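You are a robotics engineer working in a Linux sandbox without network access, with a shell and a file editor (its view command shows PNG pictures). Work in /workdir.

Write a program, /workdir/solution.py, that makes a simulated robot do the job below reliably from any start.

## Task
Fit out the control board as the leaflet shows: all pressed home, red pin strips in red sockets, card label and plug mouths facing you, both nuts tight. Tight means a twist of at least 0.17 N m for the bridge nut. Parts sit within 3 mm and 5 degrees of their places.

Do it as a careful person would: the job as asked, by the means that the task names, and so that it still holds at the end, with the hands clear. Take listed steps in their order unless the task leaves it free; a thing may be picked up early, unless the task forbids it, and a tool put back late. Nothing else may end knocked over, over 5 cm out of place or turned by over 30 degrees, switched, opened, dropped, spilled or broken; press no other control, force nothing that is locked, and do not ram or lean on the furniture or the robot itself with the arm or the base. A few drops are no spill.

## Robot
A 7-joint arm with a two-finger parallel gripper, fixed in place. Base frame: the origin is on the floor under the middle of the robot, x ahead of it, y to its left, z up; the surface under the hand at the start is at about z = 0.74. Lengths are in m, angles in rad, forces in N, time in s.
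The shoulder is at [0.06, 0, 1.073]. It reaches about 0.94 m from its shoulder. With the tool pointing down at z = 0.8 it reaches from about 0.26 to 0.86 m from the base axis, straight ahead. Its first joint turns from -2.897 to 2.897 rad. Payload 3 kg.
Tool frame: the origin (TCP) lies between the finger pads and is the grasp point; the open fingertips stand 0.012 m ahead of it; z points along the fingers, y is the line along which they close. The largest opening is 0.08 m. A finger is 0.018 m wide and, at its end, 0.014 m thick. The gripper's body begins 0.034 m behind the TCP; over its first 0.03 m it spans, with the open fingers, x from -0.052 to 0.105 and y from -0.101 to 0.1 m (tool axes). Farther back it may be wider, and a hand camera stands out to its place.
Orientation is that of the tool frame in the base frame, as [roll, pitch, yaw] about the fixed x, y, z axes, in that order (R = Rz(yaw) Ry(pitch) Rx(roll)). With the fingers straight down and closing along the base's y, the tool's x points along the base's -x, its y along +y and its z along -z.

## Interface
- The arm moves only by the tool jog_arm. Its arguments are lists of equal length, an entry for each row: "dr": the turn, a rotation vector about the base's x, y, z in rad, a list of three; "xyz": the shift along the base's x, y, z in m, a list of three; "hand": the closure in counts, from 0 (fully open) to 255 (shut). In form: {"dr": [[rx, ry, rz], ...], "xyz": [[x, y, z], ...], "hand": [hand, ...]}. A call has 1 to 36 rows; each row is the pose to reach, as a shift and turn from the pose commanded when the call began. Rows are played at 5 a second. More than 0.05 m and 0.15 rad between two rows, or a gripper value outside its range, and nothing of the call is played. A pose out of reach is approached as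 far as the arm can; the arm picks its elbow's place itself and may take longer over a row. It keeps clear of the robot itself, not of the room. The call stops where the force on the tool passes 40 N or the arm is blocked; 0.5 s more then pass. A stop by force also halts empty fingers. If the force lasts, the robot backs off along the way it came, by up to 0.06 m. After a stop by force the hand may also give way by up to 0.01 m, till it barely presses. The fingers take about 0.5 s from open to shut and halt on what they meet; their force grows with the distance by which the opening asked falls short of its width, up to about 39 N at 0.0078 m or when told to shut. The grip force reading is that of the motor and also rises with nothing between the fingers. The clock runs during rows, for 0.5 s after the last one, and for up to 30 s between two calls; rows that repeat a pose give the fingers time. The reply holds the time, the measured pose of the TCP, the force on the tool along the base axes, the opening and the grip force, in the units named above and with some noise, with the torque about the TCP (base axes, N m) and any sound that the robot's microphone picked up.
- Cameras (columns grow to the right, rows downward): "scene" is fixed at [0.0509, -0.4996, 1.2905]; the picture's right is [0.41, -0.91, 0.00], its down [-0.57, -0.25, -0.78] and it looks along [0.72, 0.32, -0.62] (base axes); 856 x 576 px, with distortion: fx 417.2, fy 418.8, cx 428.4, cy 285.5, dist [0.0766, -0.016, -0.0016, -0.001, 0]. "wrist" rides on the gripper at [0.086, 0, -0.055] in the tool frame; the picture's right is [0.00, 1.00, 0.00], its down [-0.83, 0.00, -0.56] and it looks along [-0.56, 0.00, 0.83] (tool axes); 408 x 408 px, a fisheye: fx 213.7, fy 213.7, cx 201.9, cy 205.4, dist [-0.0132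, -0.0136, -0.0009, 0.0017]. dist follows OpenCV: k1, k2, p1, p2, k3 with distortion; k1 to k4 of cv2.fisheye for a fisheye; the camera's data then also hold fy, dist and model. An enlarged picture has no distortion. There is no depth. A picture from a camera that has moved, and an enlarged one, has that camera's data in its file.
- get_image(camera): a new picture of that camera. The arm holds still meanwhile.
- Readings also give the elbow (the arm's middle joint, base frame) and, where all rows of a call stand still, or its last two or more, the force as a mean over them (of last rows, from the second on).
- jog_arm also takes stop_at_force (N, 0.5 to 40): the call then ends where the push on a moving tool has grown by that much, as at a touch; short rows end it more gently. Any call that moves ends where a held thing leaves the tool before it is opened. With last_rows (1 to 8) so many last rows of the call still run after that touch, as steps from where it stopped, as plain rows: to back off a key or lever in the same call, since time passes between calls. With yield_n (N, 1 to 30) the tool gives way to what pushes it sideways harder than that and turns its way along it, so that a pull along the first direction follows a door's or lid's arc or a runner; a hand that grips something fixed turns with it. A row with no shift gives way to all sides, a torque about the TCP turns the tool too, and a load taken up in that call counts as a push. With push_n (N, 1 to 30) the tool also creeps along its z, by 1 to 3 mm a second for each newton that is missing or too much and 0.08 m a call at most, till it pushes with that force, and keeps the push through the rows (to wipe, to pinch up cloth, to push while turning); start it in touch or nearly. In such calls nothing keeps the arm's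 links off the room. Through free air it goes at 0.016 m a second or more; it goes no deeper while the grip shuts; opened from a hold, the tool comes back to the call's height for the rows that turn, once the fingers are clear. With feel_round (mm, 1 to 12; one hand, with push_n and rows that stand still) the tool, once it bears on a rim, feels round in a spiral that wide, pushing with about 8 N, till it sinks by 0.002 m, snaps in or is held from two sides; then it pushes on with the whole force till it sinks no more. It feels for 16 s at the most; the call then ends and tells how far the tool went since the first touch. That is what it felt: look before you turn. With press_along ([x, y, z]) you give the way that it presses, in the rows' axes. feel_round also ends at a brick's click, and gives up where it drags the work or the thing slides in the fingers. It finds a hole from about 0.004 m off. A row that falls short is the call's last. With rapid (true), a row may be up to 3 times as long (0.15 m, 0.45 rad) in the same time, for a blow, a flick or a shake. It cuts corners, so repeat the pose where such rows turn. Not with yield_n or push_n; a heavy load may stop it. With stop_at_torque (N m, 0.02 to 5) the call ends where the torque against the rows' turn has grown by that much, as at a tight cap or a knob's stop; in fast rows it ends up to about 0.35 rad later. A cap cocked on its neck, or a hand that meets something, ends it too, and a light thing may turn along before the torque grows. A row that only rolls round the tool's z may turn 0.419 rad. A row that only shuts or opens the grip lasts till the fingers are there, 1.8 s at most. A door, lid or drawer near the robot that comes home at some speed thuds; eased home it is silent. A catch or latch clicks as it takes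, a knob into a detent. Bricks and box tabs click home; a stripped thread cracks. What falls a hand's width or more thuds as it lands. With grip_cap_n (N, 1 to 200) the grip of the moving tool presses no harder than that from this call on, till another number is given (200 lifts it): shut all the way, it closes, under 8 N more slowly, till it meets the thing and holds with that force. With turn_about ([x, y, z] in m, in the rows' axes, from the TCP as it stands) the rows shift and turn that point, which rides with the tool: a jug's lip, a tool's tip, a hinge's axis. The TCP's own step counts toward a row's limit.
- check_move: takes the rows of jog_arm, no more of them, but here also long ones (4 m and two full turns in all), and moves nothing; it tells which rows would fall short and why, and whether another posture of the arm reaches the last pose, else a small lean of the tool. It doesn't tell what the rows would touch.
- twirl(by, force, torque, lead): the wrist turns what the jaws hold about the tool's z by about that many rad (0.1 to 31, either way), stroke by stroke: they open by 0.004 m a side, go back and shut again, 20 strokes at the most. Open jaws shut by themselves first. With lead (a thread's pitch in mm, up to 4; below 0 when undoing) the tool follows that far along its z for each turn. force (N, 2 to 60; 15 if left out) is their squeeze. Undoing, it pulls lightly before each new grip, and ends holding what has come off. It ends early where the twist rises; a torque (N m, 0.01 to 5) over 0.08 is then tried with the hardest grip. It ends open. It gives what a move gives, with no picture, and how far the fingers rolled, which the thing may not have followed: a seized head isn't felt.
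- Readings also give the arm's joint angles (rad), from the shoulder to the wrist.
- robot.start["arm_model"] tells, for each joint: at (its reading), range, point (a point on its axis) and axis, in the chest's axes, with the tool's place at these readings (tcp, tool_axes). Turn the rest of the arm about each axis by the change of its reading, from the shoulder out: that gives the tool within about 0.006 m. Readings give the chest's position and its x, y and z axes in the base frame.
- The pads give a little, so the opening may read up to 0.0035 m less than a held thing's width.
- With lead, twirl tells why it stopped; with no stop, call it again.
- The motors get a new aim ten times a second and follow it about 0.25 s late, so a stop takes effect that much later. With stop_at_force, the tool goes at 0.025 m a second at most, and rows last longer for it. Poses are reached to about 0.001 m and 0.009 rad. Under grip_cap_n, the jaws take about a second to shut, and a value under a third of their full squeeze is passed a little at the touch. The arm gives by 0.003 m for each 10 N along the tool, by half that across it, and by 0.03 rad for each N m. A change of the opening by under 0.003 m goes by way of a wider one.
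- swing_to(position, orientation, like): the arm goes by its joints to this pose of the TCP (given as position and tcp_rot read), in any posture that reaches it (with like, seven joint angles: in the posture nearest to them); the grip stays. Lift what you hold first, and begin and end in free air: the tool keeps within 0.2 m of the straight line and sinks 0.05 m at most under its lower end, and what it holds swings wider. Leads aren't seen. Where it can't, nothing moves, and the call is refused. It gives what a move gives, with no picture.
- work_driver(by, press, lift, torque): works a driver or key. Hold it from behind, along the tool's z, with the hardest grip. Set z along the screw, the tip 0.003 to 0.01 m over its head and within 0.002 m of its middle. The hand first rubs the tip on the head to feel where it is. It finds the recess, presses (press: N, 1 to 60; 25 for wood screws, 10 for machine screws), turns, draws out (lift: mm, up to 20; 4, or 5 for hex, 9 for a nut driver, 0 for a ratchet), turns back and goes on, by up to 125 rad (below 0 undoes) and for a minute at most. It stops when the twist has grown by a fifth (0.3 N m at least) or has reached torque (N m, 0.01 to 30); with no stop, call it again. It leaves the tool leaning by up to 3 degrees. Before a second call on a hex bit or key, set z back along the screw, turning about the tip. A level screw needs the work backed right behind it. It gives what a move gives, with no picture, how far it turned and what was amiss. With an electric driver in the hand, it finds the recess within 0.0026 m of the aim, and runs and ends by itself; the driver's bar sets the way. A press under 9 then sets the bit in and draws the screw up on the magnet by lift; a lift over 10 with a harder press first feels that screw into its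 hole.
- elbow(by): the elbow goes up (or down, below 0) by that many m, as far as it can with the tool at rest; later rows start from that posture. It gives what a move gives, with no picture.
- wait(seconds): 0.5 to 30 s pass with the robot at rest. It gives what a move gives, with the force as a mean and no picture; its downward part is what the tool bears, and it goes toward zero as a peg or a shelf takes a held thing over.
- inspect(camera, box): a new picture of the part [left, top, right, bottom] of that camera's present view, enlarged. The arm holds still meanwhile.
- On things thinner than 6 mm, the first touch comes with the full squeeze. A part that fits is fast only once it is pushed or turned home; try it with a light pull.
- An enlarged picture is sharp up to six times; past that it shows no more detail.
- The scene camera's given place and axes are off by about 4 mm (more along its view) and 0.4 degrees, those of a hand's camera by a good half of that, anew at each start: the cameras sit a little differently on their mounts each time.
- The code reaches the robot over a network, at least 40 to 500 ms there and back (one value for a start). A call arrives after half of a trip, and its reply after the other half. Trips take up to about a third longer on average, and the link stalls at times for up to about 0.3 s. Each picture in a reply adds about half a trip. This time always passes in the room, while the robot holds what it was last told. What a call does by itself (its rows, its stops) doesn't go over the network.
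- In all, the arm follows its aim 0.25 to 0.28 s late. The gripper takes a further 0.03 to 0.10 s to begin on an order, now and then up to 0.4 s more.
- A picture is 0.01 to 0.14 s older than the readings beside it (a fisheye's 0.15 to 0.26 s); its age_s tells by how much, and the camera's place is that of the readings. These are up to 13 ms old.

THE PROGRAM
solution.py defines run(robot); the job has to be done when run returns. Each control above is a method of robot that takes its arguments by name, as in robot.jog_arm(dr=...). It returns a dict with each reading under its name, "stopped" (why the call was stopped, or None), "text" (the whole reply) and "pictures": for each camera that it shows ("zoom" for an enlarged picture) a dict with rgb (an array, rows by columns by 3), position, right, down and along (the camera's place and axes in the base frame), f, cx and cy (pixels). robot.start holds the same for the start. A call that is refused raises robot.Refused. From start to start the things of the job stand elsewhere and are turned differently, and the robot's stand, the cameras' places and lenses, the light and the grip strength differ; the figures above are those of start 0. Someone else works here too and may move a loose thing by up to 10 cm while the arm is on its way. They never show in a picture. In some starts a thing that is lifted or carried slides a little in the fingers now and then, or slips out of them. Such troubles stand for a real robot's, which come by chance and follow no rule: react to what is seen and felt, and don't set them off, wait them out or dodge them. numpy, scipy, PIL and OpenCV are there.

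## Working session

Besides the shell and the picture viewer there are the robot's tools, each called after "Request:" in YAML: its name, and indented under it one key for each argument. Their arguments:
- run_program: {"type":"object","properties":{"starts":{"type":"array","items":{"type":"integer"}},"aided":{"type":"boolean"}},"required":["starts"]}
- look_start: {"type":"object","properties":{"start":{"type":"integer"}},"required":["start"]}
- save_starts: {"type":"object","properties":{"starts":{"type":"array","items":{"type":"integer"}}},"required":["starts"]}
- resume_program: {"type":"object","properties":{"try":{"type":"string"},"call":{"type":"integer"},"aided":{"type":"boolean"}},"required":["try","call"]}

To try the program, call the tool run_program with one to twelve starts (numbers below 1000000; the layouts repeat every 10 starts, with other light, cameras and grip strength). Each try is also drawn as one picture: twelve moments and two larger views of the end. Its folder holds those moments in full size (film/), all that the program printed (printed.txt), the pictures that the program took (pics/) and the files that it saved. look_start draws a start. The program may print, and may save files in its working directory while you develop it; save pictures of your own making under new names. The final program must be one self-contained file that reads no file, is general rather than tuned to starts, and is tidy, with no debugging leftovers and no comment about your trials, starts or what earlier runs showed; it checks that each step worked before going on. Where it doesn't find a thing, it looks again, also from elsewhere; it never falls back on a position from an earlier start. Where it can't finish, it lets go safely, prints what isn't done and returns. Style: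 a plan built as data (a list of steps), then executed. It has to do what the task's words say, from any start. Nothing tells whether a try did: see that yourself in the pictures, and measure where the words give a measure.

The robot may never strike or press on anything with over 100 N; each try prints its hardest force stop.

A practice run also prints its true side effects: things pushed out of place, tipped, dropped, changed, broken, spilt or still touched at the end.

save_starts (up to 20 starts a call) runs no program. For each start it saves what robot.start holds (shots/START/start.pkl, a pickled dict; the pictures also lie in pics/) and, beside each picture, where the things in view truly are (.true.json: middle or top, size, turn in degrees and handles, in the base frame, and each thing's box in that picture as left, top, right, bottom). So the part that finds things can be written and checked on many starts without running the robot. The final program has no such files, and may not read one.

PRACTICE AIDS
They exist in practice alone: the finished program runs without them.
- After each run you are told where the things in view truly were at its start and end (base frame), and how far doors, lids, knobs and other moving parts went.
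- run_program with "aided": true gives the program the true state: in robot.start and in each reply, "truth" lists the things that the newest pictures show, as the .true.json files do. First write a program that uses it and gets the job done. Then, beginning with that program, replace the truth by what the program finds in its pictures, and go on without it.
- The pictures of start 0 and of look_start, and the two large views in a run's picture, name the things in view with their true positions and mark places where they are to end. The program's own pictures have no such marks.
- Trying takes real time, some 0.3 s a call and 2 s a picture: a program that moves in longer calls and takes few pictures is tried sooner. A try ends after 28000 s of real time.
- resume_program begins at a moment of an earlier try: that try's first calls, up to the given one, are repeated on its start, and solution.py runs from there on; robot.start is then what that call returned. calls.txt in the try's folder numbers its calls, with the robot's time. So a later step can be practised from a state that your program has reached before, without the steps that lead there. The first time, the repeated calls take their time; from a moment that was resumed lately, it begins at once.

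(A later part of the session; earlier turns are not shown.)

```bash
cd /workdir && wc -l src/*.py dev.py hooks.py t_*.py && cat mk.sh
```

```text
   271 src/10_geometry.py
   181 src/20_models.py
   421 src/30_view.py
   178 src/40_survey.py
   162 src/45_world.py
   252 src/50_arm.py
   248 src/55_look.py
   335 src/60_plan.py
   216 src/70_hands.py
   103 src/90_job.py
   102 dev.py
    43 hooks.py
     2 t_a.py
    24 t_arm.py
    47 t_jam.py
     5 t_survey.py
    15 t_touch.py
  2605 total
#!/bin/bash
cd /workdir && cat src/[0-9]*.py dev.py hooks.py "$@" > solution.py && python -c "import solution" && echo built
```

```bash
cd /workdir && cat src/10_geometry.py src/20_models.py
```

```text
"""Fits out the control board as its leaflet shows.

The job is a list of steps (PLAN). Things are found with the wrist camera by fitting box models of the kit to
enlarged pictures; grasps and paths are checked against a height map of everything seen.
"""
import itertools
from dataclasses import dataclass, field
from functools import cached_property, lru_cache

import cv2
import numpy as np
from scipy import sparse
from scipy.optimize import differential_evolution
from scipy.spatial import ConvexHull
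from scipy.spatial.transform import Rotation

cv2.setNumThreads(1)

MM = 0.001
UP = np.array([0.0, 0.0, 1.0])
SIDES = (-1, 1)


class Trouble(Exception):
    """A step went wrong in a way that a fresh look may mend."""


# ---------------------------------------------------------------- rigid motions

def pose(R=None, p=(0, 0, 0)):
    T = np.eye(4)
    T[:3, 3] = p
    if R is not None:
        T[:3, :3] = R
    return T


def turn(axis, degrees):
    i, j = {"x": (1, 2), "y": (2, 0), "z": (0, 1)}[axis]
    R, angle = np.eye(3), np.radians(degrees)
    R[i, i] = R[j, j] = np.cos(angle)
    R[j, i], R[i, j] = np.sin(angle), -np.sin(angle)
    return R


def inverse(T):
    return pose(T[:3, :3].T, -T[:3, :3].T @ T[:3, 3])


def apply(T, points):
    return np.asarray(points) @ T[:3, :3].T + T[:3, 3]


def shifted(T, by):
    return pose(T[:3, :3], T[:3, 3] + by)


def turned(T, R, about):
    return pose(R @ T[:3, :3], about + R @ (T[:3, 3] - about))


def norm(v):
    return np.sqrt(np.einsum("...i,...i", v, v))


def unit(v):
    return v / (norm(v)[..., None] + 1e-12)


def rotvec(R):
    return cv2.Rodrigues(np.ascontiguousarray(R, float))[0].ravel()


def rotmat(v):
    return cv2.Rodrigues(np.asarray(v, float))[0]


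def degrees_between(a, b):
    return np.degrees(np.arccos(np.clip(unit(a) @ unit(b), -1, 1)))


def degrees_apart(A, B):
    return np.degrees(np.arccos(np.clip(((A[:3, :3] * B[:3, :3]).sum() - 1) / 2, -1, 1)))


def least_turn(a, b):
    return rotmat(unit(np.cross(a, b)) * np.radians(degrees_between(a, b)))


def heading(v):
    return np.degrees(np.arctan2(v[1], v[0]))


def bearing(degrees):
    return turn("z", degrees)[:, 0]


def wrapped(degrees, period=360):
    return (degrees + period / 2) % period - period / 2


def ramp(x, zero, one):
    return np.clip((x - zero) / (one - zero), 0, 1)


def blend(A, B, share):
    R = rotmat(share * rotvec(B[:3, :3] @ A[:3, :3].T)) @ A[:3, :3]
    return pose(R, A[:3, 3] + share * (B[:3, 3] - A[:3, 3]))


# ---------------------------------------------------------------- shapes

COLOURS = ["blue", "purple", "red", "green", "yellow", "orange", "black", "white", "grey", "metal", "wood", "any"]


@dataclass
class Solid:
    """A box or an upright cylinder; flat ones are prints."""
    colour: str
    lo: np.ndarray
    hi: np.ndarray
    bevel: float = 0.0
    round: bool = False

    @cached_property
    def corners(self):
        if not self.round:
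            return np.array(list(itertools.product(*zip(self.lo, self.hi))))
        middle, radius = (self.lo + self.hi) / 2 * [1, 1, 0], (self.hi[0] - self.lo[0]) / 2
        return np.array([middle + radius * bearing(a) + z * UP
                         for a in range(0, 360, 30) for z in (self.lo[2], self.hi[2])])


def box(colour, x, y, wide, deep, z0, z1, bevel=0.0):
    return Solid(colour, np.array([x - wide / 2, y - deep / 2, z0]) * MM,
                 np.array([x + wide / 2, y + deep / 2, z1]) * MM, bevel * MM)


def disc(colour, x, y, diameter, z0, z1):
    solid = box(colour, x, y, diameter, diameter, z0, z1)
    solid.round = True
    return solid


def spaced(a, b, step):
    n = max(1, round((b - a) / step))
    return a + (np.arange(n) + 0.5) * (b - a) / n


def box_edges(solid, step):
    """Rows of: point on the bevel's axis, tangent, and the normals of the two faces that meet there."""
    lo, hi, eye = solid.lo + solid.bevel, solid.hi - solid.bevel, np.eye(3)
    for a in range(3):
        b, c = (a + 1) % 3, (a + 2) % 3
        if hi[a] - lo[a] < 0.9 * MM:
            continue
        for sb, sc, t in itertools.product(SIDES, SIDES, spaced(lo[a], hi[a], step)):
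            if hi[2] == lo[2] and (eye[b] * sb + eye[c] * sc)[2] < 0:
                continue
            p = np.where(eye[b] * sb + eye[c] * sc > 0, hi, lo)
            p[a] = t
            yield p, eye[a], eye[b] * sb, eye[c] * sc


def disc_edges(solid, step):
    middle, radius = (solid.lo + solid.hi) / 2, (solid.hi[0] - solid.lo[0]) / 2
    n = int(np.clip(2 * np.pi * radius / step, 12, 48))
    for angle in np.arange(n) * 360 / n:
        out, along = bearing(angle), bearing(angle + 90)
        rim = middle * [1, 1, 0] + radius * out
        yield rim + UP * solid.hi[2], along, out, UP
        if solid.hi[2] - solid.lo[2] > 0.9 * MM:
            yield rim + UP * solid.lo[2], along, out, -UP
            for z in spaced(solid.lo[2], solid.hi[2], step):
                yield rim + UP * z, UP, bearing(angle - 180 / n), bearing(angle + 180 / n)


def surface(solid, step):
    """Rows of: point on the surface, normal times the area it stands for."""
    middle, half = (solid.lo + solid.hi) / 2, (solid.hi - solid.lo) / 2
    for a, side in itertools.product(range(3), SIDES):
        b, c = (a + 1) % 3, (a + 2) % 3
        if min(half[b], half[c]) < 0.3 * MM:
            continue
        grid = list(itertools.product(spaced(-half[b], half[b], step), spaced(-half[c], half[c], step)))
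        for u, v in grid:
            d, normal = np.zeros(3), np.eye(3)[a] * side
            d[[a, b, c]] = side * half[a], u, v
            if solid.round and a < 2:
                normal = unit(d * [1, 1, 0])
                d = normal * half[0] + UP * d[2]
            if not solid.round or np.hypot(d[0], d[1]) <= half[0] * 1.001:
                yield middle + d, normal * 4 * half[b] * half[c] / len(grid)


def shell(solid, step):
    """Points all over a solid, its edges and corners included."""
    axes = [np.linspace(a, b, int(np.ceil((b - a) / step)) + 1) for a, b in zip(solid.lo, solid.hi)]
    points = np.stack(np.meshgrid(*axes), -1).reshape(-1, 3)
    points = points[((points == solid.lo) | (points == solid.hi)).any(1)]
    if solid.round:
        out = (points - (solid.lo + solid.hi) / 2) * [1, 1, 0]
        points = points - out + unit(out) * np.abs(out).max(1, keepdims=True)
    return points


def blocked(points, eye, lo, hi):
    """Which points are hidden from the eye by one of the boxes lo..hi."""
    if not len(points) or not len(lo):
        return np.zeros(len(points), bool)
    ray = eye - points
    rate = (1 / np.where(np.abs(ray) < 1e-9, 1e-9, ray)).astype(np.float32)
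    start = points.astype(np.float32)
    enter, leave = np.zeros((len(points), len(lo)), np.float32), np.ones((len(points), len(lo)), np.float32)
    for k in range(3):
        a = (lo[:, k].astype(np.float32) - start[:, k, None]) * rate[:, k, None]
        b = (hi[:, k].astype(np.float32) - start[:, k, None]) * rate[:, k, None]
        enter, leave = np.maximum(enter, np.minimum(a, b)), np.minimum(leave, np.maximum(a, b))
    return (enter < leave).any(axis=1)


class Shape:
    """Solids in one frame, with sample points on their edges and faces."""

    def __init__(self, solids, step):
        self.solids, self.step = solids, step
        self.corners = np.vstack([s.corners for s in solids])
        self.middle = (self.corners.min(0) + self.corners.max(0)) / 2
        self.radius = norm(self.corners - self.middle).max()
        thick = [s for s in solids if (s.hi - s.lo > 0.5 * MM).all()]
        inset = [np.r_[(s.hi - s.lo)[:2] * 0.146, 0] if s.round else np.full(3, 0.3 * s.bevel) for s in thick]
        inset = np.array(inset) + 0.05 * MM
        self.core = np.array([s.lo for s in thick]) + inset, np.array([s.hi for s in thick]) - inset
        edges = [list((disc_edges if s.round else box_edges)(s, step)) for s in solids]
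        owner = np.repeat(np.arange(len(solids)), [len(e) for e in edges])
        self.edge, self.tangent, self.normal_a, self.normal_b = np.array(sum(edges, [])).transpose(1, 0, 2)
        self.bevel = np.array([s.bevel for s in solids])[owner, None]
        self.smooth = (self.normal_a * self.normal_b).sum(1) > 0.5
        self.fine = np.array([np.sort(s.hi - s.lo)[1] < MM for s in solids])[owner]
        faces = [list(surface(s, 1.3 * step)) for s in solids]
        self.skin_colour = np.repeat([COLOURS.index(s.colour) for s in solids], [len(f) for f in faces])
        self.skin, self.skin_area = np.array(sum(faces, [])).transpose(1, 0, 2)
        for k, solid in enumerate(solids):
            if (solid.hi - solid.lo).min() < 0.5 * MM:
                under = ((self.skin > solid.lo - 0.2 * MM) & (self.skin < solid.hi + 0.2 * MM)).all(1)
                self.skin_colour[under] = COLOURS.index(solid.colour)

    @cached_property
    def cloud(self):
        return np.vstack([shell(s, self.step) for s in self.solids])

    def edges_seen(self, eye, among=True):
        """The edge samples that show from the eye (in the shape's frame): indices, places and worth."""
        ray = eye - self.edge
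        a, b = (self.normal_a * ray).sum(1) > 0, (self.normal_b * ray).sum(1) > 0
        index = np.flatnonzero(np.where(self.smooth, a != b, a | b) & among)
        crease = unit(self.normal_a[index] + self.normal_b[index])
        across = np.cross(self.tangent[index], unit(ray[index]))
        side = unit(across) * np.sign((across * crease).sum(1))[:, None]
        rim = (a != b)[index]
        points = self.edge[index] + self.bevel[index] * np.where(rim[:, None], side, crease)
        worth = norm(across) * np.where(rim, 1, 0.6) * np.where(self.fine[index], 0.4, 1)
        clear = ~blocked(points, eye, *self.core)
        return index[clear], points[clear], worth[clear]

    def skin_seen(self, eye, among=True):
        """The face samples that show from the eye: indices and the areas that they cover in its view."""
        area = (self.skin_area * unit(eye - self.skin)).sum(1)
        index = np.flatnonzero((area > 0.12 * norm(self.skin_area)) & among)
        index = index[~blocked(self.skin[index] + 0.1 * MM * unit(self.skin_area[index]), eye, *self.core)]
        return index, area[index]


# ---------------------------------------------------------------- the kit, in mm
# A part's origin lies under its middle, level with its pins' tips. Its axes are the board's once it is
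# fitted: x to the right, y to the back, z up. The board's and the trays' origins lie on the table.

DRIVER_ROW, FUSE_ROW, PLUG_ROW = 40, -4, -46
COLUMNS = (-90, -56, -22)
DECK, POST, SHOULDER, STUD = 12, 106, 42.5, 60
TRAY_FLOOR, HOLDER_TOP = 4, 12.5
LEAFLET_LEAN = 28.7


def pin_strips(row):
    strips = [box("red", 0, row, 20.25, 2.65, 6.1, 8.9), box("black", 0, -row, 20.25, 2.65, 6.1, 8.9)]
    return strips + [box("any", 2.54 * (k - 3.5), s * row, 0.7, 0.7, 0, 6.1) for k in range(8) for s in SIDES]


def driver(colour):
    sink = [box(colour, 0, 0, 13.95, 11.95, 10.4, 12.6)]
    sink += [box(colour, 3.145 * k, 0, 1.4, 11.95, 12.6, 21.9) for k in range(-2, 3)]
    return sink + [box("any", 0, 0, 20.3, 12.5, 8.9, 10.4)] + pin_strips(6.35)


def fuse(colour):
    body = [box(colour, 0, 0, 18.2, 4.5, 6.2, 16.5, 0.4), box(colour, 0, 0, 19.1, 5.4, 16.5, 18.4, 0.3)]
    return body + [box("metal", 4.6 * s, 0, 5, 1, 0, 6.2) for s in SIDES]


def plug():
    solids = [box("green", 0, 0, 16.6, 13, 8, 23, 0.8), box("green", 0, 0, 14, 7, 0, 8, 0.5)]
    for s in SIDES:
        solids += [disc("metal", 3.8 * s, 0, 3.35, 23, 23.35), box("black", 3.8 * s, -6.55, 5, 0.1, 11.5, 17.5)]
    return solids


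def relay():
    blades = [box("metal", 5 * s, 4.5 * t, 5, 0.8, 0, 7.6) for s in SIDES for t in SIDES]
    return [box("white", 0, 0, 23, 16, 7.6, 29.6, 0.8)] + blades


def radio():
    return [box("metal", 0, 0, 18, 14, 10.4, 16.35, 0.4), box("black", 0, 0, 26, 18, 8.9, 10.4)] + pin_strips(8.9)


def card():
    label = [box("metal", 0, -1.1, 20, 0.1, 19.7, 30.2), box("red", 0, -1.1, 20, 0.1, 15, 19.7)]
    return [box("blue", 0, 0, 24, 2.1, 0, 32, 0.2)] + label


def stick():
    return [box("purple", 0, 0, 15.8, 7.9, 6, 38.3, 1.6), box("metal", 0, 0, 8.4, 2.4, 0, 6)]


def nut():
    return [disc("metal", 0, 0, 23.2, 3.1, 13.1), disc("metal", 0, 0, 12, 0, 3.1), disc("any", 0, 0, 6.6, 13.1, 13.1)]


def bridge():
    solids = [box("orange", 0, 0, 232, 44, 0, 4.3)]
    for s in SIDES:
        solids += [box("black", 45 * s, 0, 39.7, 39.7, 4.3, 14.4), disc("any", POST * s, 0, 6.2, 4.3, 4.3)]
    return solids


def board():
    solids = [box("green", 0, 0, 230, 135, 2, DECK), box("black", 30, -2, 19.65, 19.65, DECK, 13.4),
              box("metal", 94, -46, 12.15, 6.1, DECK, 19.3), box("metal", 88, -2, 27.8, 5.8, DECK, 23.9)]
    for s, strip in zip(SIDES, ("black", "red")):
        solids += [box("black", 0, 76.5 * s, 249.5, 2.6, 0, 15.7), box("black", 123.45 * s, 0, 2.6, 150.4, 0, 15.7),
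                   disc("yellow", POST * s, DRIVER_ROW, 10.7, DECK, SHOULDER),
                   disc("yellow", POST * s, DRIVER_ROW, 4.5, SHOULDER, STUD),
                   box("black", 16, -44 + 4.5 * s, 18.5, 4.3, DECK, 21),
                   box(strip, 55, -42 + 9 * s, 22, 4.76, DECK, 20.5)]
        solids += [box(strip, x, DRIVER_ROW + 6.35 * s, 22.15, 4.72, DECK, 20.6) for x in range(-75, 76, 30)]
    for x in range(-75, 76, 30):
        solids += [box("white", x, 63.1, 13, 5.1, DECK, 19.4),
                   box("blue" if x < 30 else "yellow", x, 56, 18.35, 4.55, DECK, DECK)]
    for x, colour in zip(COLUMNS, ("red", "blue", "yellow")):
        solids += [box("black", x, FUSE_ROW, 18.05, 4.63, DECK, 20.9), box(colour, x, FUSE_ROW, 26.4, 9.4, DECK, DECK),
                   box("green", x, PLUG_ROW, 17.8, 10.8, DECK, 20.9)]
    return solids


def tray(holders, rails=()):
    solids = [box("grey", 0, 0, 244, 244, 0, TRAY_FLOOR)]
    for s in SIDES:
        solids += [box("grey", 0, 123.5 * s, 250, 3, 0, 10.5, 1), box("grey", 123.5 * s, 0, 3, 244, 0, 10.5, 1)]
    for x, y, wide, deep, top in holders:
        solids += [box("grey", x, y, wide, deep, TRAY_FLOOR, top), box("any", x, y, wide - 4.3, deep - 4.4, top, top)]
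    return solids + [box("grey", x, -70, 8, 52, TRAY_FLOOR, 14) for x in rails]


DRIVER_HOLDERS = [(x, y + 6.35 * s, 24, 6.9, HOLDER_TOP) for x in (-75, 0, 75) for y in (80, 10) for s in SIDES]
FUSE_HOLDERS = [(x, 80, 20.1, 6.8, HOLDER_TOP) for x in (-90, -30, 30)]
CARD_HOLDER, STICK_HOLDER = (30, -70, 30, 8, 16), (88, -70, 14.2, 8.2, 11.2)
OTHER_HOLDERS = [(x, 5, 19.8, 12.9, HOLDER_TOP) for x in (-90, -30, 30)]
OTHER_HOLDERS += [(x, -70 + row * s, wide, 6.9, HOLDER_TOP) for x, row, wide in ((-90, 4.5, 21), (-30, 9, 24)) for s in SIDES]


@dataclass(eq=False)
class Kind:
    name: str
    solids: list
    handed: bool = False        # whether its front differs from its back
    holders: list = ()          # trays and their holders that it stands in, if it can't stand on the table
    step: float = 1.5

    @cached_property
    def shape(self):
        return Shape(self.solids, self.step * MM)

    @cached_property
    def sketches(self):
        return Sketches(self.shape)

    @cached_property
    def downs(self):
        """The directions, in its own frame, that can point down when it lies still on a table."""
        planes = ConvexHull(self.shape.corners - self.shape.middle).equations
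        feet = -planes[:, :3] * planes[:, 3:]
        return np.unique(planes[(feet @ planes[:, :3].T + planes[:, 3] < 1e-9).all(1), :3].round(6), axis=0)

    @property
    def tongue(self):
        """How far it goes into a socket, in mm."""
        return min([solid.lo[2] / MM for solid in self.solids if solid.lo[2] > 0] + [12])

    @property
    def round(self):
        return self.solids[0].round


BOARD = Kind("board", board(), step=2.5)
DRIVER_TRAY = Kind("driver tray", tray(DRIVER_HOLDERS, (-75, 75)), step=2.5)
FITTINGS_TRAY = Kind("fittings tray", tray(FUSE_HOLDERS + OTHER_HOLDERS + [CARD_HOLDER, STICK_HOLDER]), step=2.5)
BLADE_SLOTS = [(FITTINGS_TRAY, holder) for holder in FUSE_HOLDERS] + [(DRIVER_TRAY, holder) for holder in DRIVER_HOLDERS[::2]]
BLUE_DRIVER = Kind("blue driver", driver("blue"), True)
GOLD_DRIVER = Kind("gold driver", driver("yellow"), True)
FUSES = [Kind(colour + " fuse", fuse(colour), holders=BLADE_SLOTS) for colour in ("red", "blue", "yellow")]
PLUG = Kind("plug", plug(), True)
RELAY = Kind("relay", relay())
RADIO = Kind("radio module", radio(), True)
CARD = Kind("memory card", card(), True, [(FITTINGS_TRAY, CARD_HOLDER)])
STICK = Kind("memory stick", stick(), holders=[(FITTINGS_TRAY, STICK_HOLDER)])
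NUT = Kind("nut", nut())
BRIDGE = Kind("fan bridge", bridge(), step=3)
COLOURLESS = (RELAY, RADIO, NUT)
LEAFLET = Kind("leaflet", [box("any", 0, 1, 420, 2, 0, 295)], step=8)
LEAFLET_FOOT = Kind("leaflet's foot", [box("any", 0, 95, 420, 194, 0, 6)], step=20)


@dataclass(eq=False)
class Thing:
    kind: Kind
    T: np.ndarray
    exact: bool = False         # whether its pose comes from a close look
    views: list = field(default_factory=list)

    @property
    def middle(self):
        return apply(self.T, self.kind.shape.middle)

    @property
    def tilt(self):
        return degrees_between(self.T[:3, 2], UP)


# The hand in the tool's frame, in mm.

def span(x, y, z):
    return Solid("any", np.array([min(x), min(y), min(z)]) * MM, np.array([max(x), max(y), max(z)]) * MM)


FINGERTIP = 12.3 * MM
PAD = span((-9, 9), (0, 14.5), (-6, 12.3))
FINGER = [PAD, span((-10.5, 10.5), (8, 21), (-14, -4)), span((-10.5, 10.5), (8, 28), (-34, -12))]
PALM = span((-21, 21), (-102, 102), (-100, -34))
HAND = [PALM, span((-53, -20), (-16, 16), (-95, -47)), span((70, 104), (-15, 15), (-90, -56.5)),
        span((20, 75), (-8, 8), (-100, -62))]
WRIST = span((-52, 52), (-90, 52), (-260, -100))
```

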